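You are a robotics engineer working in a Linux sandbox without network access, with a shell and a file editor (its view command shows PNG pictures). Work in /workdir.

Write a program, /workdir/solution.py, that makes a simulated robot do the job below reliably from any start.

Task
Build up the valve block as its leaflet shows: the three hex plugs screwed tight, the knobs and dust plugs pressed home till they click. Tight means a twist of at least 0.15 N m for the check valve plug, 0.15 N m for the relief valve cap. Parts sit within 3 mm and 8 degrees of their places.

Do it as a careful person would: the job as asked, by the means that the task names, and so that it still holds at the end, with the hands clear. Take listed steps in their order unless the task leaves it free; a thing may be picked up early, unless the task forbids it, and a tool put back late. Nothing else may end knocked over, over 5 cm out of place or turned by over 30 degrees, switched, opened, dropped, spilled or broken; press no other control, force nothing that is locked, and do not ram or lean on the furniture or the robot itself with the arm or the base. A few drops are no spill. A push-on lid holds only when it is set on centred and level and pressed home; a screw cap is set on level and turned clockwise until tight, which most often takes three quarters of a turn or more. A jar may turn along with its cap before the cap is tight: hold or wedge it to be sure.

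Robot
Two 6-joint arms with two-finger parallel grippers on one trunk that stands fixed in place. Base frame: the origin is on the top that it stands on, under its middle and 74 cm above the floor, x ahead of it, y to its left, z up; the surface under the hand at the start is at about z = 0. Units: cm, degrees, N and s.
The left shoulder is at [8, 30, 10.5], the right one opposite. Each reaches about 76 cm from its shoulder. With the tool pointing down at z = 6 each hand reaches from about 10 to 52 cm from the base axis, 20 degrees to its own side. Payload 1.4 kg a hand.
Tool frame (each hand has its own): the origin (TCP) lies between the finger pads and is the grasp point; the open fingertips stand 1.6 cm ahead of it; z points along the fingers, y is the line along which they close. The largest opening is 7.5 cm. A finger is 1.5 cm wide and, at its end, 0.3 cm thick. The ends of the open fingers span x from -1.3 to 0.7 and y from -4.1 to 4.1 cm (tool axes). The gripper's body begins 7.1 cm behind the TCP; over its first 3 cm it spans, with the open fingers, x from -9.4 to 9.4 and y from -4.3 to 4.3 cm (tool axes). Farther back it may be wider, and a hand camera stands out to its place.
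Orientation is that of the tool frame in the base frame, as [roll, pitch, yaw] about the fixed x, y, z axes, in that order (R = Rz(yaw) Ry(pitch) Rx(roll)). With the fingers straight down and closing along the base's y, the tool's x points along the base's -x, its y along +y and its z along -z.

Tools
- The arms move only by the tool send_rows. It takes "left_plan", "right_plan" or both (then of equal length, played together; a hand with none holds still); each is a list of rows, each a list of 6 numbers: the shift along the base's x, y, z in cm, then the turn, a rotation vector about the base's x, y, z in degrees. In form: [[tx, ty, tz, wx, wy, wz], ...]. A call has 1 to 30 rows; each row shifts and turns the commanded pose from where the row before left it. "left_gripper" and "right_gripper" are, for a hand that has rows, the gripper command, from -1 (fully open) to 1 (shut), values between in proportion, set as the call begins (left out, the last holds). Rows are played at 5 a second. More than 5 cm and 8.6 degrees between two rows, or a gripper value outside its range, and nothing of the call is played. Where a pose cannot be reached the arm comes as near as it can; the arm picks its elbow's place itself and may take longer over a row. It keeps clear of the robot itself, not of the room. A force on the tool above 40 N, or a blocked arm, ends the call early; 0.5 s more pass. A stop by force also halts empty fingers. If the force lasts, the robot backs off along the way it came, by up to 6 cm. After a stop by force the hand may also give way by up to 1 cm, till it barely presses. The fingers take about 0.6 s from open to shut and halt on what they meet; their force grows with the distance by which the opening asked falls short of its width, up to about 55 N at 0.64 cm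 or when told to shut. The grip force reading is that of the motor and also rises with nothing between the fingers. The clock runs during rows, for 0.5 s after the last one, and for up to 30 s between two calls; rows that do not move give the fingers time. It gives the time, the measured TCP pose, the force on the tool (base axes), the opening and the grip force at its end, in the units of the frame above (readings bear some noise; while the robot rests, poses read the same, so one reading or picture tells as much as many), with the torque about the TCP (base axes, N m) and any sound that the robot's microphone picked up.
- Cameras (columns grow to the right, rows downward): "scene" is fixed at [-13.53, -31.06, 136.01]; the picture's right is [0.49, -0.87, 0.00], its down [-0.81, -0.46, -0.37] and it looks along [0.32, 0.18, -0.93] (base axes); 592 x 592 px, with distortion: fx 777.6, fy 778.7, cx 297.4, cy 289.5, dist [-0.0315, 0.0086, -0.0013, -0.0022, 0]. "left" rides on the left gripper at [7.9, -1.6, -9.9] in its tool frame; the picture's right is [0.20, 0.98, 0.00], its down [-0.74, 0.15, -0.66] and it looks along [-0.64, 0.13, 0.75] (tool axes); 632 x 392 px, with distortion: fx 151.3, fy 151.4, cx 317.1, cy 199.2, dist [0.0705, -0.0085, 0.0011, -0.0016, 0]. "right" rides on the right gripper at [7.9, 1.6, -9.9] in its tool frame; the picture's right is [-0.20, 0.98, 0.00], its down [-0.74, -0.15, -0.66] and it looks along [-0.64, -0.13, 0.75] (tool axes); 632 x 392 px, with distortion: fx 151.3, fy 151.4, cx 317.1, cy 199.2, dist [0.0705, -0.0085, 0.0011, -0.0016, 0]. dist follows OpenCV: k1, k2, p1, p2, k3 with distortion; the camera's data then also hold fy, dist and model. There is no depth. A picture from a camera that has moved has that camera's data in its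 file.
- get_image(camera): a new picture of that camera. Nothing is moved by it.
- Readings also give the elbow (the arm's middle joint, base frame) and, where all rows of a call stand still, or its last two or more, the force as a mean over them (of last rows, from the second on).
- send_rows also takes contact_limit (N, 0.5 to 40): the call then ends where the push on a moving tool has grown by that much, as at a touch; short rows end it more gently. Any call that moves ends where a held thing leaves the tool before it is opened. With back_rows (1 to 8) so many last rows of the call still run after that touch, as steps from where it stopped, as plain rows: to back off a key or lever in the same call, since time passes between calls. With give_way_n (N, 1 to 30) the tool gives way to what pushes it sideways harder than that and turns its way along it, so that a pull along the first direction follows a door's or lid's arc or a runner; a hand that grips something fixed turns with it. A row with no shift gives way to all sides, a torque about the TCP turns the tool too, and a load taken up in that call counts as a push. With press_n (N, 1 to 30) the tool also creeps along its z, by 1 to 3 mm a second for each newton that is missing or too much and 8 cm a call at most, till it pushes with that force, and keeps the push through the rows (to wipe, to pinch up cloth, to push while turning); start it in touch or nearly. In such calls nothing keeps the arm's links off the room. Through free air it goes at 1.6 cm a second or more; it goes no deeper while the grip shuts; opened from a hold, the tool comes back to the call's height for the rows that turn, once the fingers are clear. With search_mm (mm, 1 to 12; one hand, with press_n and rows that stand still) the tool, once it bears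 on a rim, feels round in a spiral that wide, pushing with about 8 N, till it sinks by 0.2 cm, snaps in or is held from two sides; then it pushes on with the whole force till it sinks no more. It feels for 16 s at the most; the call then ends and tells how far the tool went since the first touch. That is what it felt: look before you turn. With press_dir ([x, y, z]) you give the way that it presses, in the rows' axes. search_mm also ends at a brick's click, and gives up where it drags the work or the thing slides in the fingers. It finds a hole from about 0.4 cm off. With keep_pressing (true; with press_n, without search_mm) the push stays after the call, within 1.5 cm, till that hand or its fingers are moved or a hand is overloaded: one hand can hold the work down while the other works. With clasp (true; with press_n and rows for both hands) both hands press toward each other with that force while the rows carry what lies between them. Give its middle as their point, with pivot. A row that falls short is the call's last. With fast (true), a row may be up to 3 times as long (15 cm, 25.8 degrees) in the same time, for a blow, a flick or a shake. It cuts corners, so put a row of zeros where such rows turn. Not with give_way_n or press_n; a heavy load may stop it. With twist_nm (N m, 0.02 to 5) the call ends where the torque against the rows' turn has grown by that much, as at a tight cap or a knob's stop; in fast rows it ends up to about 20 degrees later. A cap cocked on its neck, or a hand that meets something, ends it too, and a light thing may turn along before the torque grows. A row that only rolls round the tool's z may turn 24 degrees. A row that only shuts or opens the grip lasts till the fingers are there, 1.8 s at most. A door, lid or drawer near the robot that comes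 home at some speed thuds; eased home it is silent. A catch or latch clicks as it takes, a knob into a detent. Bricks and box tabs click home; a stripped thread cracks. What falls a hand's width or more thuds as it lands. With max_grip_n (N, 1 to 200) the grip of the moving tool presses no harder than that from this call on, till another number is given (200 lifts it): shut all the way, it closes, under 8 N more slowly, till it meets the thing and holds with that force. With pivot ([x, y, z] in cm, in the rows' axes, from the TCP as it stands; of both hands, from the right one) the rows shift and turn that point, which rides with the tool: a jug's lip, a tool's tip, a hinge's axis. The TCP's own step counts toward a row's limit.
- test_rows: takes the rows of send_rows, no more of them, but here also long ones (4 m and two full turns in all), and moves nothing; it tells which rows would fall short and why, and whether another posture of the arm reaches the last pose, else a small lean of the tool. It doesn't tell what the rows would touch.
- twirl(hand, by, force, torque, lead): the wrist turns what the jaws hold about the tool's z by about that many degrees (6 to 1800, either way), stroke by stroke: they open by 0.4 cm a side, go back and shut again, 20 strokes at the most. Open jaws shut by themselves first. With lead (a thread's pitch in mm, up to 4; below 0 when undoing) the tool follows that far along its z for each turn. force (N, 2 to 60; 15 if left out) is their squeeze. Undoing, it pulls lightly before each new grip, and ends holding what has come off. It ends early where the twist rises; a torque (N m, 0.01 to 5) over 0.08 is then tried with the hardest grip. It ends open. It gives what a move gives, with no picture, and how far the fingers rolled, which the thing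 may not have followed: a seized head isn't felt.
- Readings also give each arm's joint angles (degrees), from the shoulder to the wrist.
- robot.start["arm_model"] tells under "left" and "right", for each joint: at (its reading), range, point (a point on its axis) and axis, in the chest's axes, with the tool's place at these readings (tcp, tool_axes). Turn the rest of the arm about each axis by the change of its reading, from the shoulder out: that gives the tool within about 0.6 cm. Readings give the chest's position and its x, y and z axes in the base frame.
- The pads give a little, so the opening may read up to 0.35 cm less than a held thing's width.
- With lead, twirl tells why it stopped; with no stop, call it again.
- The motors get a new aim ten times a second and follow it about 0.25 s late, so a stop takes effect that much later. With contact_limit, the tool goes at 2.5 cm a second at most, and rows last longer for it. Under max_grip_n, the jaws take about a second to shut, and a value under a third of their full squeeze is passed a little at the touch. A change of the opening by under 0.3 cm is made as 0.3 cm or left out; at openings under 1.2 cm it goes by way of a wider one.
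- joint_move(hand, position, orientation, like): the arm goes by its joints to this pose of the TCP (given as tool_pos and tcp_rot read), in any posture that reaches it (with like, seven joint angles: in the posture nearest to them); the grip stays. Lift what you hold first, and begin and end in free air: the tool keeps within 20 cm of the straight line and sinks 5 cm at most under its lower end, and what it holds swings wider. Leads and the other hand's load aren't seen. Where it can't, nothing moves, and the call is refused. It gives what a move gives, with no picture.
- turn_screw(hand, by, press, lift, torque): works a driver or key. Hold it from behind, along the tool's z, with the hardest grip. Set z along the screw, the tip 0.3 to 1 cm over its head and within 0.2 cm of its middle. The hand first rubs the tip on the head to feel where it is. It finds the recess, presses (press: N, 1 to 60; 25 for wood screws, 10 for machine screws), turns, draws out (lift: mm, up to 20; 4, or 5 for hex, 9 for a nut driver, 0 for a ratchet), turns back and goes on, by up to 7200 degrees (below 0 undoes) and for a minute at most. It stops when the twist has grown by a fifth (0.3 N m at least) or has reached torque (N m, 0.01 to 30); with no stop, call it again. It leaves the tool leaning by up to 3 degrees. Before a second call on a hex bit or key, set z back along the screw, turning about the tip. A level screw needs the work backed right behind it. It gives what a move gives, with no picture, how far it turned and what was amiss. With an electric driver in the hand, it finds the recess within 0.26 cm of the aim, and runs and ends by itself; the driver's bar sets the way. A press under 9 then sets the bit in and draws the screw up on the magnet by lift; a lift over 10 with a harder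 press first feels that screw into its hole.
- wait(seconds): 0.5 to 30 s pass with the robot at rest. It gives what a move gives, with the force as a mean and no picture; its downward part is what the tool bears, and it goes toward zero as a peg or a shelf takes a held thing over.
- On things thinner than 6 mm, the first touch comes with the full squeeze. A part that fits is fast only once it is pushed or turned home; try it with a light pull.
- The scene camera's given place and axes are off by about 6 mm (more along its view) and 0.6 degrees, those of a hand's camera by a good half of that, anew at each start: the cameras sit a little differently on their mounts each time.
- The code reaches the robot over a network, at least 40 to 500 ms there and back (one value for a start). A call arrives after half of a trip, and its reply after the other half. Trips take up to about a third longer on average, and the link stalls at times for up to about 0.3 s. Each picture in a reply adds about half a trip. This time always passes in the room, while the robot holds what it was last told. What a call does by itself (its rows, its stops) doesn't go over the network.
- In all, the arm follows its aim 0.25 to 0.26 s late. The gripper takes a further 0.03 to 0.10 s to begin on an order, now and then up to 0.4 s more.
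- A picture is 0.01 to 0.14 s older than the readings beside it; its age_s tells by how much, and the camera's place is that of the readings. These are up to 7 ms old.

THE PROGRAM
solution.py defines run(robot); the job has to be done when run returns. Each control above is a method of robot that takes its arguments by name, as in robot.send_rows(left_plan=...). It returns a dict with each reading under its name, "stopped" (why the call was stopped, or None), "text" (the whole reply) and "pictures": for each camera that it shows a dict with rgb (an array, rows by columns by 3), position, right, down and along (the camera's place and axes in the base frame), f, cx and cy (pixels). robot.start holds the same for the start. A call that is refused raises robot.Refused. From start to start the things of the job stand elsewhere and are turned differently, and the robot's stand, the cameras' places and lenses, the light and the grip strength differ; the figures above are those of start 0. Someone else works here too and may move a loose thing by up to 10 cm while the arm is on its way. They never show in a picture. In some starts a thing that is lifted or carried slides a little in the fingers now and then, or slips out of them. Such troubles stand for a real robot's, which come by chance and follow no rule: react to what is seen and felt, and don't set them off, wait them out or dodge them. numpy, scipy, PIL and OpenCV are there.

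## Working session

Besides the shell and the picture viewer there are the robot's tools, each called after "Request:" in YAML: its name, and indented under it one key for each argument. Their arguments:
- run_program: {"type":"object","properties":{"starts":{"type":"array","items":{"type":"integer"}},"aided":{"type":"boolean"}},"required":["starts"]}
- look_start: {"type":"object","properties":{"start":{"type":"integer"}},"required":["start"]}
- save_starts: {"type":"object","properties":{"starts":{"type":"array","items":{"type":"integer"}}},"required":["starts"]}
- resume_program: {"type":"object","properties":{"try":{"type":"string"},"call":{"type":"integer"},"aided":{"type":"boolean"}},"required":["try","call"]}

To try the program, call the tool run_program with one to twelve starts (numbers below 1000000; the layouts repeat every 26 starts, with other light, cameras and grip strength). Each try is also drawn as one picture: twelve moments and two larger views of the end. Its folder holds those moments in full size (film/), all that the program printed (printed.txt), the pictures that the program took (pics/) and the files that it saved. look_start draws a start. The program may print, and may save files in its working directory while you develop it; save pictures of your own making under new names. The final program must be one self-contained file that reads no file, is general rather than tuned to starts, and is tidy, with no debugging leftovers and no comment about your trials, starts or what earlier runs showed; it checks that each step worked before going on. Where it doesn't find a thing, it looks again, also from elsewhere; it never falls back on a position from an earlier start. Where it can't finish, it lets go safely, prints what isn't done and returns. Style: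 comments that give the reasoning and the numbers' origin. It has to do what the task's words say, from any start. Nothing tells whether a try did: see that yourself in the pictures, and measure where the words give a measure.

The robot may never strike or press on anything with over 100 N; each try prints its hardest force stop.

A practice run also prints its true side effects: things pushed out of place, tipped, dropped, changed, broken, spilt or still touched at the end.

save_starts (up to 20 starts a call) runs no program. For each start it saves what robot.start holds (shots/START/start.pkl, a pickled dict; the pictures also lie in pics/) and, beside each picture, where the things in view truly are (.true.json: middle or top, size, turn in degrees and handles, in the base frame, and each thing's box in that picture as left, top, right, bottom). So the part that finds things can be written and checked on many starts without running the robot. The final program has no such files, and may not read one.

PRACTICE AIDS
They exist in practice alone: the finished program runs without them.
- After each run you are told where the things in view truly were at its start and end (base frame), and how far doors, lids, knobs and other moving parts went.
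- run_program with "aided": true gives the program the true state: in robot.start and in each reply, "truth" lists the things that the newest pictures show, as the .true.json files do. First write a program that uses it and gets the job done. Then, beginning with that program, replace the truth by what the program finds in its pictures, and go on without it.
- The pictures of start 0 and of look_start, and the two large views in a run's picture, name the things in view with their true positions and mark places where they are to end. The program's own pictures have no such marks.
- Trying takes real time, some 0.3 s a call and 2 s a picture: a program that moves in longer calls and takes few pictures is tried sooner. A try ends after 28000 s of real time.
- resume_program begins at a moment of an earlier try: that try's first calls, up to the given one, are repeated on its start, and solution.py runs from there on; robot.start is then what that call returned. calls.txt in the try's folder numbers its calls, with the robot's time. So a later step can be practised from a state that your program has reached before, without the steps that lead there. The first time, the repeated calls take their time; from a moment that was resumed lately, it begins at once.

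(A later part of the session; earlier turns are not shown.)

```bash
cd /workdir && cat src/50_room.py src/55_find.py
```

```text
# ---------------------------------------------------------------------------------------------
# What the hands must keep clear of, and ways round it
# ---------------------------------------------------------------------------------------------

TRAY_TOP = 1.8
TRAY_HALF = np.array([11.0, 9.0, TRAY_TOP])
KIT_HALF = np.array([12.1, 11.6, TRAY_TOP])  # the tray of another kit, which stands to the left
FOOT_HALF = np.array([2.1, BLOCK_HALF[1] + 2.6, 0.8])  # the block's two feet


def box_distance(points, centre, axes, half):
    beyond = np.abs((points - centre) @ axes) - half
    return norm(np.maximum(beyond, 0)) + np.minimum(beyond.max(-1), 0)


def rod_distance(points, centre, axis, radius, half):
    along = (points - centre) @ axis
    aside = norm(points - centre - along[..., None] * axis) - radius
    along = np.abs(along) - half
    return (np.hypot(np.maximum(aside, 0), np.maximum(along, 0))
            + np.minimum(np.maximum(aside, along), 0))


def meets_box(eye, rays, reach, centre, axes, half):
    """Which rays from the eye enter a box within that reach."""
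    rays, eye = rays @ axes, (eye - centre) @ axes
    ends = np.stack([-half - eye, half - eye]) / np.where(rays == 0, 1e-9, rays)[..., None, :]
    enter, leave = ends.min(-2).max(-1), ends.max(-2).min(-1)
    return (enter < leave) & (leave > 0) & (enter < reach)


class Room:
    """The bench with all that stands on it, as boxes and rods."""

    def __init__(self, arms):
        self.arms = arms
        self.block = None
        self.trays = []  # (centre, axes, half sizes)
        self.kit = []
        self.parts = []
        self.surveyed = False
        # Until the leaflet is found, it is taken to be as near as it could stand.
        self.leaflets = [self.board(43.0, 0.0, 0.0, 120.0)]
        self.random = np.random.default_rng(0)

    @staticmethod
    def board(x, y, heading, half_width):
        """A leaflet on its stand, by the middle of its foot. It leans back by 18 degrees."""
        axes = turn([0, 0, heading]) @ turn([0, 18, 0])
        half = np.array([5.0, half_width, 20.0])
        return np.array([x, y, 0]) + axes @ [half[0], 0, half[2] - 4], axes, half

    def boxes(self):
        boxes = self.trays + self.kit + self.leaflets
        if not self.surveyed:  # nothing on the bench is taller than a spool in its tray
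            boxes = boxes + [(np.zeros(3), np.eye(3), np.array([99, 199, 8.3]))]
        if self.block is not None:
            middle, axes = self.block.origin, self.block.axes
            boxes = boxes + [
                (middle * [1, 1, 0], axes, np.r_[BLOCK_HALF, TOP]),
                (middle * [1, 1, 0], axes, FOOT_HALF),
                (middle + [0, -69, 0], np.eye(3), np.array([99, 20, 99]))]  # the bench's end wall
        return boxes

    def level(self, point):
        """The height of what a part at that place stands on."""
        flat = np.r_[point[:2], 0]
        return max([0.0] + [half[2] for centre, axes, half in self.boxes()
                            if half[2] < 8 and box_distance(flat, centre, axes, half) < 0])

    def unclear(self, view, points, level, grey=False):
        """Where a view cannot tell about parts that stand on that level.

        That is where something is in front, and for grey parts also where grey things are behind.
        """
        way = points - view.eye
        reach, rays = norm(way), unit(way)
        if grey:
            reach = np.maximum(reach, (level - view.eye[2]) / np.minimum(rays[..., 2], -1e-3) + 0.3)
        unclear = lookup(view.hidden, view.pixel(points)) > 0
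        plates = [(arm.base, np.eye(3), np.array([3.9, 10.3, 0.5])) for arm in self.arms]
        for box in self.boxes() + plates:
            if box[2][2] > level + 0.1 and not (grey and any(box is tray for tray in self.trays)):
                unclear |= meets_box(view.eye, rays, reach, box[0], box[1], box[2] + 0.15 * grey)
        for tray in self.trays if grey and level < 1 else ():
            unclear |= meets_box(view.eye, rays, norm(way), *tray)
        for centre, radius in zip(*view.bulk):
            along = rays @ (centre - view.eye)
            unclear |= ((norm(centre - view.eye) ** 2 - along ** 2 < radius ** 2)
                        & (along > 0) & (along < reach + radius * grey))
        return unclear

    def rods(self, skip=()):
        rods = [(np.zeros(3), UP, 5.0, 4.5), (np.array([-1.0, 0, 0]), UP, 3.0, 60.0)]  # the mast
        rods += [(arm.base, UP, 5.0, 13.5) for arm in self.arms]
        for part in self.parts:
            if part not in skip:
                rods += part.rods()
        return rods

    def clearance(self, arm, joints, opening, load=None, skip=(), now=False):
        """The least gap between the arm at these joint angles (any stack) and anything else.

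        The leaflet, the wall and the robot itself are known less well and count as nearer.
        The other arm counts as folded away, unless the question is about now.
        """
        centres, radii = arm.balls(joints, opening, load)
        gap = centres[..., 2].copy()
        for box in self.boxes():
            gap = np.minimum(gap, box_distance(centres, *box) - (0.7 if box[2][2] > 15 else 0))
        low, high = centres.reshape(-1, 3).min(0) - 12, centres.reshape(-1, 3).max(0) + 12
        for rod in self.rods(skip):
            if (low[:2] < rod[0][:2]).all() and (rod[0][:2] < high[:2]).all():
                gap = np.minimum(gap, rod_distance(centres, *rod))
        gap = (gap - radii).min(-1)
        points = arm.chain(joints)[2]
        shoulder, elbow = points[..., 1, None, :], points[..., 2, None, :]
        hand, hand_radii = centres[..., :-4, :], radii[:-4]
        share = np.clip(((hand - shoulder) * (elbow - shoulder)).sum(-1)
                        / norm(elbow - shoulder) ** 2, 0, 1)[..., None]
        gap = np.minimum(gap, (norm(hand - shoulder - share * (elbow - shoulder))
                               - hand_radii - 4.5).min(-1))
        # With the wrist over the arm's own foot, the least error swings the whole arm about.
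        gap = np.minimum(gap, norm((points[..., 4, :] - arm.base)[..., :2]) - 8)
        for other in self.arms:
            if other is not arm:
                for centre, radius in zip(*other.bulk(None if now else other.home)):
                    gap = np.minimum(gap, (norm(centres - centre) - radii - radius - 1.5).min(-1))
        return gap

    def route(self, arm, goal, opening, margin=1.5):
        """Joint angles to pass on the way to a goal.

        The shortest way through a net of random postures; a link is checked only once a
        shortest way uses it.
        """
        start = arm.joints

        def gaps(joints):
            return self.clearance(arm, joints, opening, arm.load, now=True)

        def length(first, second):
            return norm((first - second) * [0.6, 0.6, 0.5, 0.3, 0.3, 0.15])

        ends = gaps(np.array([start, goal]))

        def passable(first, second):
            count = int(length(first, second) / 1.2) + 2
            joints = first + np.linspace(0, 1, count)[:, None] * (second - first)
            # Near either end the arm may be as close to things as it is there.
            needed = np.minimum.reduce([np.full(count, margin)] + [
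                gap - 0.15 + 0.12 * length(joints, end) for gap, end in zip(ends, (start, goal))])
            return (gaps(joints) >= needed).all()

        if passable(start, goal):
            return goal[None]
        for scatter in (0.6, 1.2, 2.0):
            vias = start + self.random.uniform(-0.4, 1.4, (300, 1)).clip(0, 1) * (goal - start)
            vias = vias + self.random.normal(size=(300, 6)) * scatter * [8, 14, 14, 12, 8, 12]
            vias = np.clip(vias, *(arm.limits.T + arm.offsets + [[3], [-3]]))
            nodes = np.vstack([start, goal, vias[gaps(vias) > margin + 0.3][:70]])
            cost = length(nodes[:, None], nodes) + 4
            checked = np.zeros(cost.shape, bool)
            for _ in range(120):
                before = dijkstra(cost, indices=1, return_predecessors=True)[1]
                if before[0] < 0:
                    break
                way = [0]
                while way[-1] != 1:
                    way.append(before[way[-1]])
                for i, j in zip(way, way[1:]):
                    if not checked[i, j] and not passable(nodes[i], nodes[j]):
                        cost[i, j] = cost[j, i] = 0
                        break
                    checked[i, j] = checked[j, i] = True
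                else:
                    return nodes[way[1:]]
        raise Trouble("there is no clear way")
# ---------------------------------------------------------------------------------------------
# Finding the trays, the leaflet and the loose parts
# ---------------------------------------------------------------------------------------------

GREYS = ("steel", "black")
SPOOL_HOLE = np.array([8.7, 0.0, 0.0])  # in a tray's frame
PEGS = [np.array([x, y, 0.0]) for x in (-8.7, 2.9) for y in (6.2, -6.2)]


def bench_tint(views, block):
    """The bare bench's hue in one camera's views, taken before and behind the block."""
    spots = block.point([[x, y, -TOP] for x in (-15, -13, -11, 10, 12, 14) for y in range(-14, 15, 2)])
    samples = []
    for view in views:
        pixels = view.pixel(spots[view.holds(spots)])
        samples.append(lookup(log_colours(view), pixels[lookup(view.hidden, pixels) == 0]))
    return np.median(np.vstack(samples), axis=0)[:2]


class Plan:
    """A colour map of all views, laid on a level plane and seen from above."""

    STEP = 0.4

    def __init__(self, room, views, colour, height):
        self.corner = np.array([4.0, room.block.origin[1] - 50])
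        x, y = np.meshgrid(np.arange(0, 58, self.STEP), np.arange(0, 120, self.STEP))
        points = np.stack([x + self.corner[0], y + self.corner[1], np.full(x.shape, height)], -1)
        total, self.weight = np.zeros(x.shape), np.zeros(x.shape)
        for view in views:
            way = points - view.eye
            pixels = view.pixel(points)
            seen = view.holds(points) & (lookup(view.hidden, pixels) == 0) & ~meets_box(
                view.eye, unit(way), norm(way), room.block.origin * [1, 1, 0], room.block.axes,
                np.r_[BLOCK_HALF, TOP] + 0.3)
            weight = seen * (way[..., 2] * 400 / norm(way) ** 3) ** 2
            total += weight * lookup(colour_map(view, colour), pixels)
            self.weight += weight
        self.values = total / (self.weight + 1e-9)

    def best_fit(self, points, signs, low, high, headings):
        """The place and heading at which the map is high at some points and low at the others."""
        signed = np.where(self.weight > 0.003, self.values - 0.5, 0).astype(np.float32)
        first, last = ((np.array(end) - self.corner) / self.STEP for end in (low, high))
        best = (-np.inf,)
        for heading in headings:
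            cells = np.round((points @ turn([0, 0, heading]).T)[:, :2] / self.STEP).astype(int)
            half = np.abs(cells).max(0)
            kernel = np.zeros(2 * half[::-1] + 1, np.float32)
            np.add.at(kernel, tuple((cells + half).T[::-1]), signs)
            score = cv2.filter2D(signed, -1, kernel, borderType=cv2.BORDER_CONSTANT)
            score = score[int(first[1]):int(last[1]), int(first[0]):int(last[0])]
            cell = np.array(np.unravel_index(score.argmax(), score.shape)[::-1]) + first.astype(int)
            best = max(best, (score.max() / len(points), *(cell * self.STEP + self.corner), heading))
        return best[1:]


def tray_outline(half):
    outline = Outline()
    for side in (0, 1):
        normal, along = np.eye(3)[side], np.eye(3)[1 - side]
        run = np.linspace(-1, 1, 30)[:, None] * (half[1 - side] - 0.6) * along + TRAY_TOP * UP
        for sign in (-1, 1):
            outline.add(run + sign * half[side] * normal, along, sign * normal, "wood")
    return outline


def fit_tray(views, half, place):
    """A tray as a box, its edges fitted to all views from a rough place (x, y, heading)."""
    outline, place = tray_outline(half), np.array(place, float)

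    def posed(trial):
        return outline.posed(np.r_[trial[:2], 0], turn([0, 0, trial[2]]))

    for reach in (6, 3, 2):
        now, edges = posed(place), []
        for view in views:
            found, normal, contrast = now.search(view, reach)
            use = (view.holds(now.points) & (lookup(view.hidden, found) == 0) & (contrast > 0.06)
                   & (norm(now.points - view.eye) < 36))
            if use.any():
                edges.append((view, use, found[use], normal[use]))

        def misfit(trial):
            points = posed(trial).points
            return np.concatenate([(trial - place) * 0.3] + [
                ((view.pixel(points[use]) - found) * normal).sum(1)
                for view, use, found, normal in edges])

        place = least_squares(misfit, place, loss="cauchy", f_scale=reach / 3).x
    return np.r_[place[:2], 0], turn([0, 0, place[2]]), half


def find_furniture(room, views):
    """Puts the three trays and the two leaflets into the room."""
    y = room.block.origin[1]
    wood, trays = Plan(room, views, "wood", TRAY_TOP), []
    for half, low, high in ((TRAY_HALF, 15, 36), (TRAY_HALF, -40, -15), (KIT_HALF, 46, 62)):
        outline = tray_outline(half)
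        gaps = np.array([-2.0, -1.2, -0.4, 0.4, 1.2, 2.0])
        points = outline.points + gaps[:, None, None] * outline.outward
        place = wood.best_fit(points.reshape(-1, 3), np.repeat(-np.sign(gaps), len(outline.points)),
                              (18, y + low), (44, y + high), np.arange(-24, 25, 2))
        trays.append(fit_tray(views, half, place))
    room.trays, (middle, axes, half) = trays[:2], trays[2]
    # The other kit's parts are low along its near side, with tall shafts farther off.
    room.kit = [trays[2], (middle, axes, np.r_[half[:2] - 0.7, 4.0]),
                (middle + axes @ [0, 7, 0], axes, np.array([half[0], 6.0, 10.5]))]
    gaps = np.array([-2.0, -1.2, -0.4, 0.4, 1.2, 2.0])
    foot = np.array([[gap, side, 0] for gap in gaps for side in np.linspace(-20.5, 20.5, 60)])
    place = Plan(room, views, "pale", 0.0).best_fit(foot, np.sign(foot[:, 0]), (38, y - 14),
                                                    (58, y + 14), np.arange(-16, 17, 1))
    room.leaflets = [room.board(*place, 22.0), room.board(middle[0] + 15, middle[1] + 22, 0, 26.0)]
    room.surveyed = True


class Finder:
    """Keeps the room's list of loose parts true to the pictures."""

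    def __init__(self, room):
        self.room = room

    def patches(self, views, centre, level, colour, half, step, most, skip=None):
        """Cuts of the views that show a place best, with what cannot be told there blanked."""
        grey = colour in GREYS and level < TOP - 0.5
        probes = centre + np.vstack([np.zeros(3), 0.7 * circle(6)])
        worth = []
        for view in views:
            way = centre - view.eye
            if norm(way) < 40 and view.holds(centre, 3):
                clear = 1 - self.room.unclear(view, probes, level, grey).mean()
                if clear > 0.5:
                    worth.append((clear / norm(way), view))
        patches = []
        for _, view in sorted(worth, key=lambda pair: -pair[0])[:most]:
            patch = Patch(view, centre, half, step)
            coarse = self.room.unclear(view, patch.points[::2, ::2], level, grey).astype(np.float32)
            patch.known *= 1 - cv2.resize(coarse, patch.known.shape)
            for part in self.room.parts:
                way = part.centre - view.eye
                near = norm(np.cross(unit(way), patch.ray)) * patch.range < half + part.kind.length
                alike = part.kind.colour == colour or grey and part.kind.colour in GREYS
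                if part is not skip and near and (alike or norm(way) < patch.range):
                    patch.known *= 1 - cv2.dilate(patch.silhouette(part), np.ones((3, 3)))
            patches.append(patch)
        return patches

    @staticmethod
    def evidence(patch, kind):
        """What each pixel adds if it is inside the part's silhouette.

        Polished steel mirrors the bench in places, so less of it needs to look grey.
        """
        if kind not in patch.evidence:
            share = patch.cut(colour_map(patch.view, kind.colour))
            patch.evidence[kind] = (share - kind.faint) * patch.known * patch.step ** 2
        return patch.evidence[kind]

    def identify(self, views, spot, level, colour, kinds=None, foot=None):
        """The kind and resting pose that explain most of that colour at a spot in the views."""
        kinds = kinds or [kind for kind in KINDS if kind.colour == colour
                          or {kind.colour, colour} <= set(GREYS)]
        centre = np.r_[spot[:2], foot + kinds[0].length / 2 if foot else level + 1.1]
        half = max(max(kind.length / 2, kind.radius) for kind in kinds) + 1.6
        patches = self.patches(views, centre, level, colour, half, 0.12, 3)
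        shifts = np.array([[x, y, 0] for x in np.arange(-1, 1.1, 0.2) for y in np.arange(-1, 1.1, 0.2)])
        best, most = None, 0.0
        for kind in kinds if patches else ():
            for axis in [UP] if foot else kind.resting_axes():
                part = Part(kind, np.r_[spot[:2], (foot or level) + kind.depth(axis)], axis)
                gain, area = np.zeros(len(shifts)), 0.0
                for patch in patches:
                    shape = patch.silhouette(part)
                    gains = cv2.matchTemplate(self.evidence(patch, kind), shape[11:-11, 11:-11], cv2.TM_CCORR)
                    # Views from far apart agree only to about 0.25 cm.
                    gains = (gains + 3 * cv2.dilate(gains, np.ones((5, 5)))) / 4
                    gain += lookup(gains, patch.project(part.centre + shifts) - patch.project(part.centre) + 11)
                    area += shape.sum() * patch.step ** 2
                if gain.max() > most:
                    most = gain.max()
                    best = Part(kind, part.centre + shifts[gain.argmax()], axis,
                                most / area / (1 - kind.faint))
                    best.gain, best.looks = most / len(patches), len(patches)
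        return best

    def seeds(self, view):
        """Spots (colour, place, level) at which the view shows something of a part's size."""
        for colour in ("red", "blue", "green", "yellow", "black", "steel"):
            mask = ((colour_map(view, colour) > 0.55) & (view.hidden == 0)).astype(np.uint8)
            _, _, stats, centres = cv2.connectedComponentsWithStats(mask)
            for area, pixel in zip(stats[1:, cv2.CC_STAT_AREA], centres[1:]):
                if not 8 <= area < 4000:
                    continue
                rays = view.ray(pixel + np.array([[0, 0], [1, 0], [0, 1]]))
                solid = norm(np.cross(rays[1] - rays[0], rays[2] - rays[0]))
                for level in (0.0, TRAY_TOP):
                    spot = view.ground(pixel, level + 1.1)
                    size = area * solid * norm(spot - view.eye) ** 2
                    if (0.35 < size < 18 and norm(spot - view.eye) < 36 and spot[0] > -2
                            and abs(self.room.level(spot) - level) < 1 and not self.off_limits(spot)
                            and not self.room.unclear(view, spot[None], level, colour in GREYS)[0]):
                        yield colour, spot, self.room.level(spot)

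    def off_limits(self, spot):
        return any(box_distance(spot * [1, 1, 0], *box) < 0 for box in self.room.kit[:1] + self.room.leaflets)

    def explained(self, view, colour, spot):
        ray = unit(spot - view.eye)
        for part in self.room.parts:
            if part.kind.colour == colour or {part.kind.colour, colour} <= set(GREYS):
                balls = part.balls()
                aside = norm(np.cross(balls[:, :3] - view.eye, ray)).min()
                if aside < part.kind.radius + 0.35:
                    return True
        return False

    def discover(self, fresh, views):
        """Adds the parts that the fresh views show and the list does not hold yet."""
        found = []
        for view in fresh:
            for colour, spot, level in self.seeds(view):
                tried = any(norm(spot - other) < 0.7 and colour == shade for shade, other, _, _ in found)
                if not tried and not self.explained(view, colour, spot):
                    found.append((colour, spot, view, self.identify(views, spot, level, colour)))
        found = [entry for entry in found if entry[3] is not None]
        for colour, spot, view, part in sorted(found, key=lambda entry: -entry[3].gain * entry[3].match):
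            if part.match > 0.25 and not self.explained(view, colour, spot) and all(
                    norm(part.centre - other.centre) > 1.2 for other in self.room.parts):
                self.room.parts.append(part)

    def look_in_trays(self, views):
        """Spools stand in a hole of their tray, and O-rings hang on its pegs."""
        for middle, axes, _ in self.room.trays:
            places = [(SPOOL, SPOOL_HOLE, 0.6)] + [
                (kind, peg, 2.6) for peg in PEGS for kind in (CHECK_RING, RELIEF_RING)]
            for kind, place, level in places:
                spot = middle + axes @ place
                part = self.identify(views, spot, TRAY_TOP, kind.colour, [kind], level)
                if part is not None and part.match > 0.2:
                    self.room.parts.append(part)
```

```bash
cd /workdir && cat src/60_look.py src/70_handle.py dev/harness.py dev/x.py dev/lib.py build.sh res.sh dev/zoom.py dev/p2.py; ls runs
```

```text
# ---------------------------------------------------------------------------------------------
# Getting about and getting one's bearings
# ---------------------------------------------------------------------------------------------


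def aimed(heading, tilt=0.0, roll=0.0):
    """Tool axes: turned about the vertical, the fingertips tilted away from the hand's camera."""
    heading, tilt, roll = (np.asarray(angle, float)[..., None] for angle in (heading, tilt, roll))
    return turn(heading * UP) @ turn(tilt * [0, -1, 0]) @ turn(roll * [1, 0, 0]) @ DOWN


class Bench:
    """The two arms in their room: how they get about, and how they find out where they are."""

    def __init__(self, robot):
        self.robot = robot
        self.arms = [Arm(robot, "left"), Arm(robot, "right")]
        self.room = Room(self.arms)
        self.sightings = []
        self.views = []
        self.able = []  # the arms that are calibrated

    @property
    def block(self):
        return self.room.block

    def make_room(self, arm):
        for other in self.arms:
            if other is not arm and np.abs(other.joints - other.home).max() > 6:
                other.follow(self.room.route(other, other.home, other.width), speed=25, rest=1)

    def travel(self, arm, goal, opening=None, rest=4):
        self.make_room(arm)
        path = self.room.route(arm, goal, max(arm.width, opening or 0))
        if not arm.follow(path, speed=15 if arm.load else 25, rest=rest, opening=opening):
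            raise Trouble(f"the {arm.hand} arm did not get there")

    def snap(self, arm):
        """A hand's picture, with what its own hand and the rest of the robot hide in it."""
        return self.furnish(arm.picture())

    def furnish(self, view):
        view.hidden = hand_mask(view.arm, view.opening)
        bulks = [[column[4 * (arm is view.arm):] for column in arm.bulk()] for arm in self.arms]
        mast = [np.outer([0, 4, 8, 12, 16, 20], UP), np.array([5.6, 5.6, 3.5, 3.5, 3.5, 3.5])]
        view.bulk = [np.concatenate(column) for column in zip(mast, *bulks)]
        return view

    def lookouts(self, arm, low, high, count=500):
        """Random postures in free air, with the TCP over that part of the bench."""
        random = self.room.random
        points = np.c_[random.uniform(low, high, (count, 2)), random.uniform(12, 16, count)]
        outward = np.degrees(np.arctan2(*(points - arm.base).T[1::-1]))
        axes = turn(outward[:, None] * UP) @ turn(random.uniform(0, 30, (count, 1)) * [0, -1, 0])
        axes = axes @ aimed(random.uniform(-105, 105, count), 0, random.uniform(-8, 8, count))
        joints, reached = arm.solve(points, axes)
        joints = joints[reached]
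        return joints[self.room.clearance(arm, joints, WIDE) > 1.5] if len(joints) else joints

    def sight(self, view, reaches=(4, 2.5, 1.5), spread=(0.15, 0.4)):
        """Fits a hand's view to the block, and learns from it. None if the block is not seen."""
        fitted, agree, share = self.block.fit(view, view.hidden, reaches, spread)
        if agree < 60 or share < 0.5:
            return None
        self.sightings.append((view.arm, view.motors, self.block.local(fitted.eye),
                               self.block.axes.T @ fitted.axes))
        return fitted

    def find_mount(self, arm):
        views = []
        for opening in (WIDE, 0.0, 2.8):
            arm.hold(5, opening)
            views.append(arm.picture())
        fit_mount(arm, views)

    def calibrate_arm(self, arm):
        """Looks at the block from six unlike postures and fits the joints' offsets to that."""
        middle = self.block.origin[:2]
        postures = self.lookouts(arm, middle - [16, 22], middle + [12, 22], 900)
        hidden = hand_mask(arm, WIDE)
        worth = np.array([self.block.in_sight(view, hidden).sum()
                          / max(norm(view.eye - self.block.origin), 17) ** 2
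                          for view in map(arm.view_from, postures)])
        if (worth > 0.2).sum() < 6:
            return False
        postures = postures[worth >= max(0.2, np.sort(worth)[-40:][0])]
        visited, good = [arm.joints], 0
        for _ in range(12):
            apart = np.min([norm((postures - joints) * [1, 1, 1, 1, 1, 0.4])
                            for joints in visited], axis=0)
            goal = postures[apart.argmax() if good else apart.argmin() if len(visited) == 1
                            else self.room.random.integers(len(postures))]
            visited.append(goal)
            self.travel(arm, goal, WIDE)
            view = self.snap(arm)
            self.views.append(view)
            if not (good and self.sight(view, (7, 5, 3, 2, 1.5), (0.5, 1.0))):
                found = spot_block(view, hidden)
                if found is None:
                    continue
                block, fitted = found
                self.sightings.append((arm, view.motors, block.local(fitted.eye),
                                       block.axes.T @ fitted.axes))
            calibrate(self.arms, self.block, self.sightings)
            good += 1
            if good == 6:
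                break
        return good >= 3

    def find_block(self):
        """The block, roughly: from the pictures at hand, or else by looking about."""
        found = spot_block(View(self.robot.start["pictures"]["scene"]))
        for attempt in range(16):
            if found:
                return found[0]
            arm = self.arms[attempt % 2]
            postures = self.lookouts(arm, [14, -40], [30, 40], 200)
            target = [26, (0, -10, 10, -25, -20, 25, 30, -35)[attempt // 2], TOP]
            hidden = hand_mask(arm, WIDE)
            probe = Block(*target[:2], 0)
            worth = [probe.in_sight(view, hidden).sum() / max(norm(view.eye - target), 24) ** 2
                     for view in map(arm.view_from, postures)]
            self.travel(arm, postures[np.argmax(worth)], WIDE)
            found = spot_block(arm.picture(), hidden)
        raise Trouble("the block was not found")

    def bearings(self):
        for arm in self.arms:
            self.find_mount(arm)
        self.room.block = self.find_block()
        for arm in sorted(self.arms, key=lambda arm: norm(arm.base - self.block.origin)):
            if self.calibrate_arm(arm):
                self.able.append(arm)
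        for view in self.views:
            view.eye, view.axes = view.arm.camera(view.motors + view.arm.offsets)
        for arm in self.able:
            arm.tint = bench_tint([view for view in self.views if view.arm is arm], self.block)
        self.views = [view for view in self.views if view.arm in self.able]

    def ground_seen(self, view, hidden, cells):
        """Which cells of the bench a view shows from near enough and steeply enough."""
        way = cells - view.eye
        good = view.holds(cells, 12) & (norm(way) < 33) & (-way[:, 2] > 0.55 * norm(way))
        good &= lookup(hidden, view.pixel(cells)) == 0
        for share in (0.3, 0.65, 1.0):  # the block may be in the way
            point = cells - way * share * (TOP - cells[:, 2:]) / -way[:, 2:]
            good &= (np.abs(self.block.local(point)[:, :2]) > BLOCK_HALF + 0.2).any(1)
        return good

    def survey(self):
        x, y = np.meshgrid(np.arange(5, 52, 1.5), np.arange(-46, 43, 1.5) + self.block.origin[1])
        cells = np.c_[x.ravel(), y.ravel(), np.ones(x.size)]
        cells = cells[(np.abs(self.block.local(cells)[:, :2]) > BLOCK_HALF + 0.8).any(1)]
        for arm in self.arms:
            cells = cells[norm(cells - arm.base) > 6]
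        unseen = np.ones(len(cells), bool)
        hidden = {arm: hand_mask(arm, WIDE, 8) for arm in self.able}
        for view in self.views:
            unseen &= ~self.ground_seen(view, hidden[view.arm], cells)
        nearest = np.array([norm(cells - arm.base) for arm in self.able]).argmin(0)
        for arm in self.able[::-1]:
            self.make_room(arm)
            postures = self.lookouts(arm, cells[:, :2].min(0), cells[:, :2].max(0), 1500)
            sees = np.array([self.ground_seen(arm.view_from(joints), hidden[arm], cells)
                             for joints in postures])
            while True:
                gain = (sees & unseen & (nearest == self.able.index(arm))).sum(1)
                if gain.max() < 3:
                    break
                best = (gain / (norm(postures - arm.joints) + 300)).argmax()
                self.travel(arm, postures[best], WIDE)
                self.views.append(self.snap(arm))
                unseen &= ~(self.ground_seen(self.views[-1], hidden[arm], cells) | sees[best])
# ---------------------------------------------------------------------------------------------
# Taking a part and bringing it to a place
# ---------------------------------------------------------------------------------------------


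def tool_axes(axis, leans, spins):
    """Tool axes that close across a part's axis: leaning about the tool's y, spun about the part."""
    closing = np.cross(UP, axis) if abs(axis[2]) < 0.999 else np.cross(axis, [1.0, 0, 0])
    closing = unit(closing)
    frame = np.array([np.cross(axis, closing), closing, -axis]).T
    leans, spins = (np.asarray(angle, float)[..., None] for angle in (leans, spins))
    return turn(spins * axis) @ frame @ turn(leans * [0, 1, 0])


def held_at(kind, lean, bite):
    """A part in the tool frame, with the fingertips that far past the middle of the grip."""
    axis = turn([0, -lean, 0]) @ [0, 0, -1]
    return Part(kind, [0, 0, TIP - bite] + (kind.length / 2 - kind.hold) * axis, axis)


class Handler(Bench):
    def usable(self, arm, points, axes, opening, skip, rise=3.0):
        """Joint angles at tool poses and straight above them, and the least gap on the way."""
        gaps = np.full(len(points), -9.0)
        joints = np.zeros((len(points), 2, 6))
        steep = (axes[:, 2, 2] < -0.25) & (np.abs(axes[:, 2, 1]) < 0.4)
        if steep.any():
            low, reached = arm.solve(points[steep], axes[steep])
            high, above = arm.solve(points[steep] + rise * UP, axes[steep], low)
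            joints[steep] = np.stack([low, high], 1)
            steep[steep] = reached & above
        if steep.any():
            way = np.concatenate([joints[steep], joints[steep].mean(1, keepdims=True)], 1)
            gaps[steep] = self.room.clearance(arm, way, opening, skip=skip).min(1)
        return joints, gaps

    def put_poses(self, arm, held, target):
        """The postures that bring a held part toward a target pose, spun about its axis.

        They stop where the fingers are just clear of the block.
        """
        lean = np.degrees(np.arctan2(held.axis[0], -held.axis[2]))
        axes = tool_axes(target.axis, lean, np.arange(0, 360, 10))
        points = target.centre - axes @ held.centre
        tips = hand_balls(held.kind.width, arm.side)[:6]
        lowest = (points[:, None] + tips[:, :3] @ transposed(axes))[..., 2].min() - 0.15
        points[:, 2] += max(self.room.level(target.centre) + 0.1 - lowest, 0)
        joints, gaps = self.usable(arm, points, axes, held.kind.width + 0.6, [target])
        return points, axes, joints, gaps

    def plan_grip(self, part, target, bite=0.5):
        options = []
        opening = part.kind.width + 1.6
        for arm in self.able:
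            for lean in (0, -15, 15, -30, 30, -42):
                held = held_at(part.kind, lean, bite)
                axes = tool_axes(part.axis, lean, np.arange(0, 360, 10))
                points = part.centre - axes @ held.centre
                joints, gaps = self.usable(arm, points, axes, opening, [part])
                if gaps.max() < 0.1 or self.put_poses(arm, held, target)[3].max() < 0:
                    continue
                cost = (abs(lean) / 15 - np.minimum(gaps, 0.6) + np.abs(joints[:, 0, 5]) / 100
                        + np.abs(joints[:, 0, 4] - 90) / 60 + norm(part.centre - arm.base) / 30)
                options += [(cost[i], arm, points[i], axes[i], joints[i], held, opening)
                            for i in np.flatnonzero(gaps >= 0.1)]
        for _, arm, point, axes, joints, held, opening in sorted(options, key=lambda o: o[0])[:60]:
            if norm(point - arm.base) > 19 or arm.can_reach(joints[::-1]):
                return arm, point, axes, joints, held, opening
        raise Trouble(f"no way to take the {part.kind.name}")
# ---- dev harness (not part of the final program)
import pickle as _pickle, traceback as _tb, time as _time, os as _os
np.set_printoptions(linewidth=200,suppress=True,precision=2)
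_LOG=[]; _NOTES=[]; _STATE={'calls':0,'pics':0,'truth':None,'time':0}
def note(*a):
    _NOTES.append(f"[{_STATE['calls']} p{_STATE['pics']} {_STATE['time']:.0f}s] "+' '.join(str(np.round(x,2)) if isinstance(x,(float,np.floating,np.ndarray)) else str(x) for x in a))
class Recorder:
    def __init__(s,r): s._r=r; s.start=r.start; s.Refused=r.Refused
    def __getattr__(s,name):
        if name.startswith('_'): raise AttributeError(name)
        f=getattr(s._r,name)
        def call(**k):
            r=f(**k); _STATE['calls']+=1
            q=dict(r); q['pictures']={c:{a:b for a,b in p.items() if a!='rgb'} for c,p in r.get('pictures',{}).items()}
            if name=='get_image': _STATE['pics']+=1
            if r.get('truth'): _STATE['truth']=r['truth']
            _STATE['time']=r.get('time',_STATE['time']) or _STATE['time']
            _LOG.append((name,k,q)); return r
        return call
_VIEWS=[]
_picture=Arm.picture
def _pic(self):
    v=_picture(self); v.number=_STATE['pics']
    _VIEWS.append(dict(number=v.number,call=_STATE['calls'],hand=self.hand,motors=v.motors.copy(),opening=v.opening,offsets=self.offsets.copy(),mount=self.mount.copy(),eye=v.eye.copy(),axes=v.axes.copy(),truth=_LOG[-1][2].get('truth')))
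    return v
Arm.picture=_pic
_EXTRA={}
def _finish(robot):
    st={k:v for k,v in robot.start.items()}
    _pickle.dump(dict(start=st,log=_LOG,views=_VIEWS,extra=_EXTRA),open('log.pkl','wb'))
    open('notes.txt','w').write('\n'.join(_NOTES)+'\n')
def run(robot):
    r=Recorder(robot); t=_time.process_time()
    try: _main(r)
    except Exception: print(_tb.format_exc()[-1500:]); note(_tb.format_exc())
    print('calls',_STATE['calls'],'pics',_STATE['pics'],'cpu',round(_time.process_time()-t))
    _finish(robot)
_follow=Arm.follow
def _fol(self,path,*a,**k):
    q0=self.joints.copy(); r=_follow(self,path,*a,**k); g=np.asarray(path)[-1]
    _EXTRA.setdefault('moves',[]).append((self.hand,_STATE['calls'],q0,np.asarray(path).copy(),self.joints.copy(),self.leads.copy(),k.get('rest',2)))
    return r
Arm.follow=_fol
# ---- snapshots for resume_program
import types as _types
class _P(_pickle.Pickler):
    def persistent_id(s,o):
        if isinstance(o,Recorder): return ('robot',)
        if isinstance(o,Kind): return ('kind',o.name)
        if isinstance(o,type) and globals().get(o.__name__) is o and o.__module__==Kind.__module__: return ('cls',o.__name__)
    def reducer_override(s,o):
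        if type(o).__module__==Kind.__module__ and hasattr(o,'__dict__') and not isinstance(o,(type,_types.FunctionType,Exception)):
            d=dict(o.__dict__)
            if isinstance(o,View): d['cache']={}
            import copyreg
            return (copyreg._reconstructor,(type(o),object,None),d)
        return NotImplemented
class _U(_pickle.Unpickler):
    def persistent_load(s,p):
        if p[0]=='robot': return s.robot
        if p[0]=='kind': return next(k for k in KINDS if k.name==p[1])
        return globals()[p[1]]
_SAVED={}
def save(job,tag=''):
    n=_STATE['calls']+_STATE.get('base',0)
    _P(open(f'snap_{n}.pkl','wb')).dump((job,_TRUTH)); note('SNAP',n,tag)
def load(robot,run,n):
    u=_U(open(f'/workdir/runs/{run}/snap_{n}.pkl','rb')); u.robot=robot; _STATE['base']=n
    job,t=u.load(); _TRUTH[:]=t; _EXTRA['from']=(run,n); return job
_TRUTH=[]
def keep(b):
    _EXTRA.update(block=(*b.block.origin[:2],b.block.heading),offsets={a.hand:a.offsets for a in b.arms},mount={a.hand:a.mount for a in b.arms},shift={a.hand:a.shift for a in b.arms},tint={a.hand:getattr(a,'tint',None) for a in b.arms})
def truth_parts(b):
    """parts from the truth of all pictures so far, in my frame"""
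    off=b.block.origin-[26.3,round(b.block.origin[1]/5)*5,TOP]; T=[]
    for d in _VIEWS:
        for t in d['truth'] or []:
            if not any(t['name']==u['name'] and norm(np.array(t['centre'])-u['centre'])<1 for u in T): T.append(t)
    return T,off
def true_room(b):
    """fills the room's parts from the saved truth (axes of lying parts from the finder)"""
    old=b.room.parts; b.room.parts=[]
    for t in _TRUTH:
        c=np.array(t['centre']); near=min(old,key=lambda p:norm(p.centre-c))
        ks=[k for k in KINDS if k.name.endswith(t['name'])]
        k=near.kind if near.kind in ks else ks[0]
        b.room.parts.append(Part(k,c,UP if t['tilt']<5 or k is BALL else near.axis))
def near_truth(p,name):
    T=[t for t in _VIEWS[-1]['truth'] if name.endswith(t['name'])]
    return min(T,key=lambda t:norm(p-t['centre'])) if T else None
def said(r):
    k=[l for l in r['text'].split('\n') if not l.startswith(('left_','right_','time','chest','truth')) and 'joints allow' not in l]
    return (r['stopped'],k)
def take(b,part,target,grip=30,bite=.5,to=0.0):
    arm,p,A,q,held,op=b.plan_grip(part,target,bite)
    b.travel(arm,q[1],op); v=b.snap(arm); t=near_truth(part.centre,part.kind.name)
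    if t and 0.5<norm(part.centre-t['centre'])<11:
        note('moved'); part.centre=np.array(t['centre']); return take(b,part,target,grip,bite,to)
    arm.slide(p+0.8*UP,A,speed=6,rest=3); arm.slide(p,A,speed=4,rest=3); m=arm.miss(p,A,[0,0,TIP])[0]; ok=arm.settle(p,A,0.1,height=0.12)
    note('take',part.kind.name,arm.hand,held.axis,m,ok,arm.miss(p,A,[0,0,TIP])[0])
    held=part.seen_from(*arm.pose()); r=arm.hold(7,to,max_grip_n=grip); b.snap(arm) if to else 0; note('  width',arm.width,r[arm.hand+'_grasp_force'],held.centre)
    held.centre[1]=0; arm.load=held; b.room.parts.remove(part)
    arm.follow(q[1:],speed=6,rest=2); v=b.snap(arm); t=near_truth(part.centre,part.kind.name)
    if t: note('  in hand truth',(np.array(t['centre'])-arm.pose()[0])@arm.pose()[1],t['tilt'],arm.width,'pic',v.number,arm.reply['stopped'],arm.reply[arm.hand+'_grasp_force'])
    return arm
def hover(b,arm,target,up=1.0,off=(0,0,0)):
    P,A,Q,g=b.put_poses(arm,arm.load,target)
    cost=np.where(g<0,np.inf,np.abs(Q[:,0,5])/60+np.abs(Q[:,0,4]-90)/40+norm(Q[:,1]-arm.joints)/300); i=cost.argmin()
    A=A[i]; p=target.centre-A@arm.load.centre; q,ok=arm.solve(p+(up+1.5)*UP,A,Q[i,1]); b.travel(arm,q)
    arm.slide(p+(up+0.5)*UP,A,speed=6,rest=3); v=b.snap(arm); f,n,sh=b.block.fit(v,v.hidden); spot=arm.load.at(0)
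    tip=arm.pose()[0]+arm.pose()[1]@spot; err=f.eye+f.axes@v.axes.T@(tip-v.eye)-tip; arm.err=err
    t=near_truth(tip,arm.load.kind.name); c=arm.load.posed(*arm.pose()).centre+err
    p=p-err+off; c0=_STATE['calls']; arm.slide(p+up*UP,A,speed=4,rest=3); ok=arm.settle(p+up*UP,A,0.06,spot)
    note('  hover',n,'err',err,ok,_STATE['calls']-c0,arm.miss(p+up*UP,A,spot)[0],'truth-belief',None if t is None else (t['centre']-c,t['tilt']),'pic',v.number)
    return p,A
def low(b,arm): return b.block.local(arm.load.posed(*arm.pose()).at(0)+arm.err)
def let_go(b,arm,extra=1.0):
    k=arm.load.kind; arm.hold(4,arm.width+extra,max_grip_n=200); arm.load=None; arm.sink(-2.5,speed=6); p=arm.pose()[0]
    v=b.snap(arm); t=near_truth(p,k.name); note('  truth after',None if t is None else (b.block.local(t['centre']),t['tilt']),'pic',v.number)
def nearest(b,kind): return min((p for p in b.room.parts if p.kind is kind),key=lambda p:norm(p.centre-b.block.origin))
def at(b,kind,bore,end): return Part(kind,b.block.point(bore)+(end+kind.length/2)*UP)
def search(b,arm,bore,n=8,mm=5,**k):
    r=arm.hold(3,press_n=n,search_mm=mm,press_dir=[0,0,-1],**k); arm.lose_command(); note('  search',low(b,arm)-bore,r[arm.hand+'_wrist_force'],said(r))
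def resume(robot):
    b=load(robot,*RESUME); b.__class__=Handler
    for a in b.arms:
        if not hasattr(a,'leads'): a.leads=np.array([a.PLAY,-a.PLAY]); a.sure=True
    return b
import glob,sys
_src=''.join(open(f).read()+'\n\n' for f in sorted(glob.glob('/workdir/src/*.py')))
open('/workdir/dev/_all.py','w').write(_src)
from _all import *
from util import mont,pics
import pickle
np.set_printoptions(linewidth=200,suppress=True,precision=2)
def start(s): return pickle.load(open(f'/workdir/shots/{s%26}/start.pkl','rb'))
def rpy(a): return Rotation.from_euler('xyz',a,degrees=True).as_matrix()
import os
class Run:
    def __init__(s,name):
        if isinstance(name,tuple): name=f'{name[0]:03d}_start{name[1]}'
        s.name=name; s.dir=f'/workdir/runs/{name}'; s.__dict__.update(pickle.load(open(s.dir+'/log.pkl','rb')))
        s.files=[f for f in sorted(os.listdir(s.dir+'/pics'),key=lambda f:int(f.split('_')[0])) if f.endswith('.png') and not f.startswith('000_')]
        s.picrep=[e for e in s.log if e[0]=='get_image']; s.files=s.files[len(s.files)-len(s.picrep):]
        e=s.extra
        while 'from' in e:
            d=pickle.load(open(f"/workdir/runs/{e['from'][0]}/log.pkl",'rb')); s.start=d['start']; e=d['extra']
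        s.arms={h:Arm(s,h) for h in('left','right')}
        for h,t in s.extra.get('tint',{}).items(): s.arms[h].tint=t
        if 'offsets' in s.extra:
            for h,a in s.arms.items(): a.offsets=s.extra['offsets'][h]; a.mount=s.extra['mount'][h]; a.shift=s.extra.get('shift',{}).get(h,np.zeros(3))
            s.block=Block(*s.extra['block'])
        s.vd={v['number']:v for v in s.views}
    def rgb(s,n): return np.ascontiguousarray(cv2.imread(s.dir+'/pics/'+s.files[n-1])[:,:,::-1])
    def view(s,n,final=True):
        p=dict(list(s.picrep[n-1][2]['pictures'].values())[0]); p['rgb']=s.rgb(n); v=View(p); v.number=n
        if n in s.vd:
            d=s.vd[n]; v.arm=s.arms[d['hand']]; v.motors=d['motors']; v.opening=d['opening']; v.truth=d['truth']
            v.eye,v.axes=v.arm.camera(v.motors+v.arm.offsets) if final else (d['eye'],d['axes'])
        return v
def crop(v,p,half=2.6,size=110,up=UP):
    """virtual pinhole view centred on p, world-up upright"""
    z=unit(p-v.eye); x=unit(np.cross(z,up)); y=np.cross(z,x); g=np.linspace(-half,half,size)
    P=p+g[None,:,None]*x+g[:,None,None]*y; px=v.pixel(P).astype(np.float32)
    return cv2.remap(v.rgb,px[...,0],px[...,1],cv2.INTER_CUBIC)
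def things(r):
    T=[]
    for d in r.views:
        for t in (d['truth'] or []):
            if not any(t['name']==u['name'] and norm(np.array(t['centre'])-u['centre'])<1 for u in T): T.append(t)
    return T
def bench(r):
    """Bench with the run's final calibration and all views furnished"""
    b=Bench.__new__(Bench); b.arms=list(r.arms.values()); b.room=Room(b.arms); b.room.block=r.block; b.views=[]; b.able=b.arms
    for n,d in r.vd.items():
        last=[e for e in r.log[:d['call']] if 'left_tool_pos' in e[2]]
        for a in b.arms:
            if last: a.read(last[-1][2])
        b.views.append(b.furnish(r.view(n)))
    for a in b.arms: a.tint=bench_tint([v for v in b.views if v.arm is a],r.block)
    return b
RUNS=[(9,4),(9,12)]+[(10,s) for s in (26,34,41,43,45,50)]
class _NoRobot:
    def test_rows(s,**k): return {'text':'ok'}
def snapshot(run,n,cls=None):
    import _all
    class U(pickle.Unpickler):
        def persistent_load(s,p):
            if p[0]=='robot': return _NoRobot()
            if p[0]=='kind': return next(k for k in KINDS if k.name==p[1])
            return getattr(_all,p[1])
    job,t=U(open(f'/workdir/runs/{run}/snap_{n}.pkl','rb')).load()
    return job,t
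#!/bin/bash
# usage: build.sh [dev/expN.py]   (no argument: final program)
cd /workdir
python - "$@" <<'P'
import glob,sys
s='\n\n'.join(open(f).read() for f in sorted(glob.glob('src/*.py')))
if len(sys.argv)>1:
    s=s.replace('def run(robot)','def _run(robot)')+'\n\n'+open('dev/harness.py').read()+'\n\n'+''.join(open(f).read()+'\n' for f in sys.argv[1:])
open('solution.py','w').write(s)
compile(s,'solution.py','exec')
P
#!/bin/bash
# usage: res.sh dev/eN.py run call   (build for resume_program)
cd /workdir; ./build.sh dev/x.py $1; echo "RESUME=('$2',$3)" >> solution.py
from lib import *
import sys
def zoom(rn,ns,cols=6,k=2.0,box=(115,235,265,375)):
    r=Run(rn); mont([cv2.resize(r.rgb(n)[box[0]:box[1],box[2]:box[3]],None,fx=k,fy=k,interpolation=cv2.INTER_CUBIC) for n in ns if n<=len(r.files)],cols,'../v/a.png',1,ns)
if __name__=='__main__': zoom((int(sys.argv[1]),int(sys.argv[2])),eval(sys.argv[3]))
from lib import *
import time
for rn in RUNS:
    r=Run(rn); b=bench(r); V=[v for v in b.views if v.opening>7]; t0=time.time(); find_furniture(b.room,V); t1=time.time()
    hd=lambda A:round(float(np.degrees(np.arctan2(A[1,0],A[0,0]))),1)
    print(rn,[(r.block.local(c)[:2].round(1).tolist(),hd(A)) for c,A,h in b.room.trays+b.room.kit[:1]+b.room.leaflets[:1]])
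    F=Finder(b.room); F.look_in_trays(V); F.discover(V,V); print('   time',round(t1-t0,1),round(time.time()-t1,1),len(b.room.parts))
    T=things(r); off=np.array([26.3,round(r.block.origin[1]/5)*5,TOP]); used=set()
    for p in b.room.parts:
        c=r.block.local(p.centre)+off; t=min(T,key=lambda t:norm(c-t['centre'])); d=c-t['centre']; tilt=round(np.degrees(np.arccos(p.axis[2])))
        if norm(d)<1.5:
            used.add(id(t)); ok=p.kind.name.endswith(t['name']) and (abs(tilt-t['tilt'])<10 or p.kind is BALL)
            if not ok or norm(d)>.45 or p.match<.45: print('     ' if ok else '  BAD',p.kind.name,tilt,'|',t['name'],t['tilt'],d,round(p.match,2),round(p.gain,2),p.looks)
        else: print('  extra',p.kind.name,tilt,c,round(p.match,2),round(p.gain,2),p.looks)
    for t in T:
        if id(t) not in used: print('  MISSED',t['name'],t['centre'])
002_start1
004_start0
005_start0
006_start0
006_start7
007_start0
008_start17
009_start0
009_start12
009_start4
010_start26
010_start27
010_start31
010_start34
010_start41
010_start43
010_start45
010_start50
011_start0
011_start3
012_start3
013_start3
014_start3
015_start3
016_start3
017_start3
018_start3
019_start3
```

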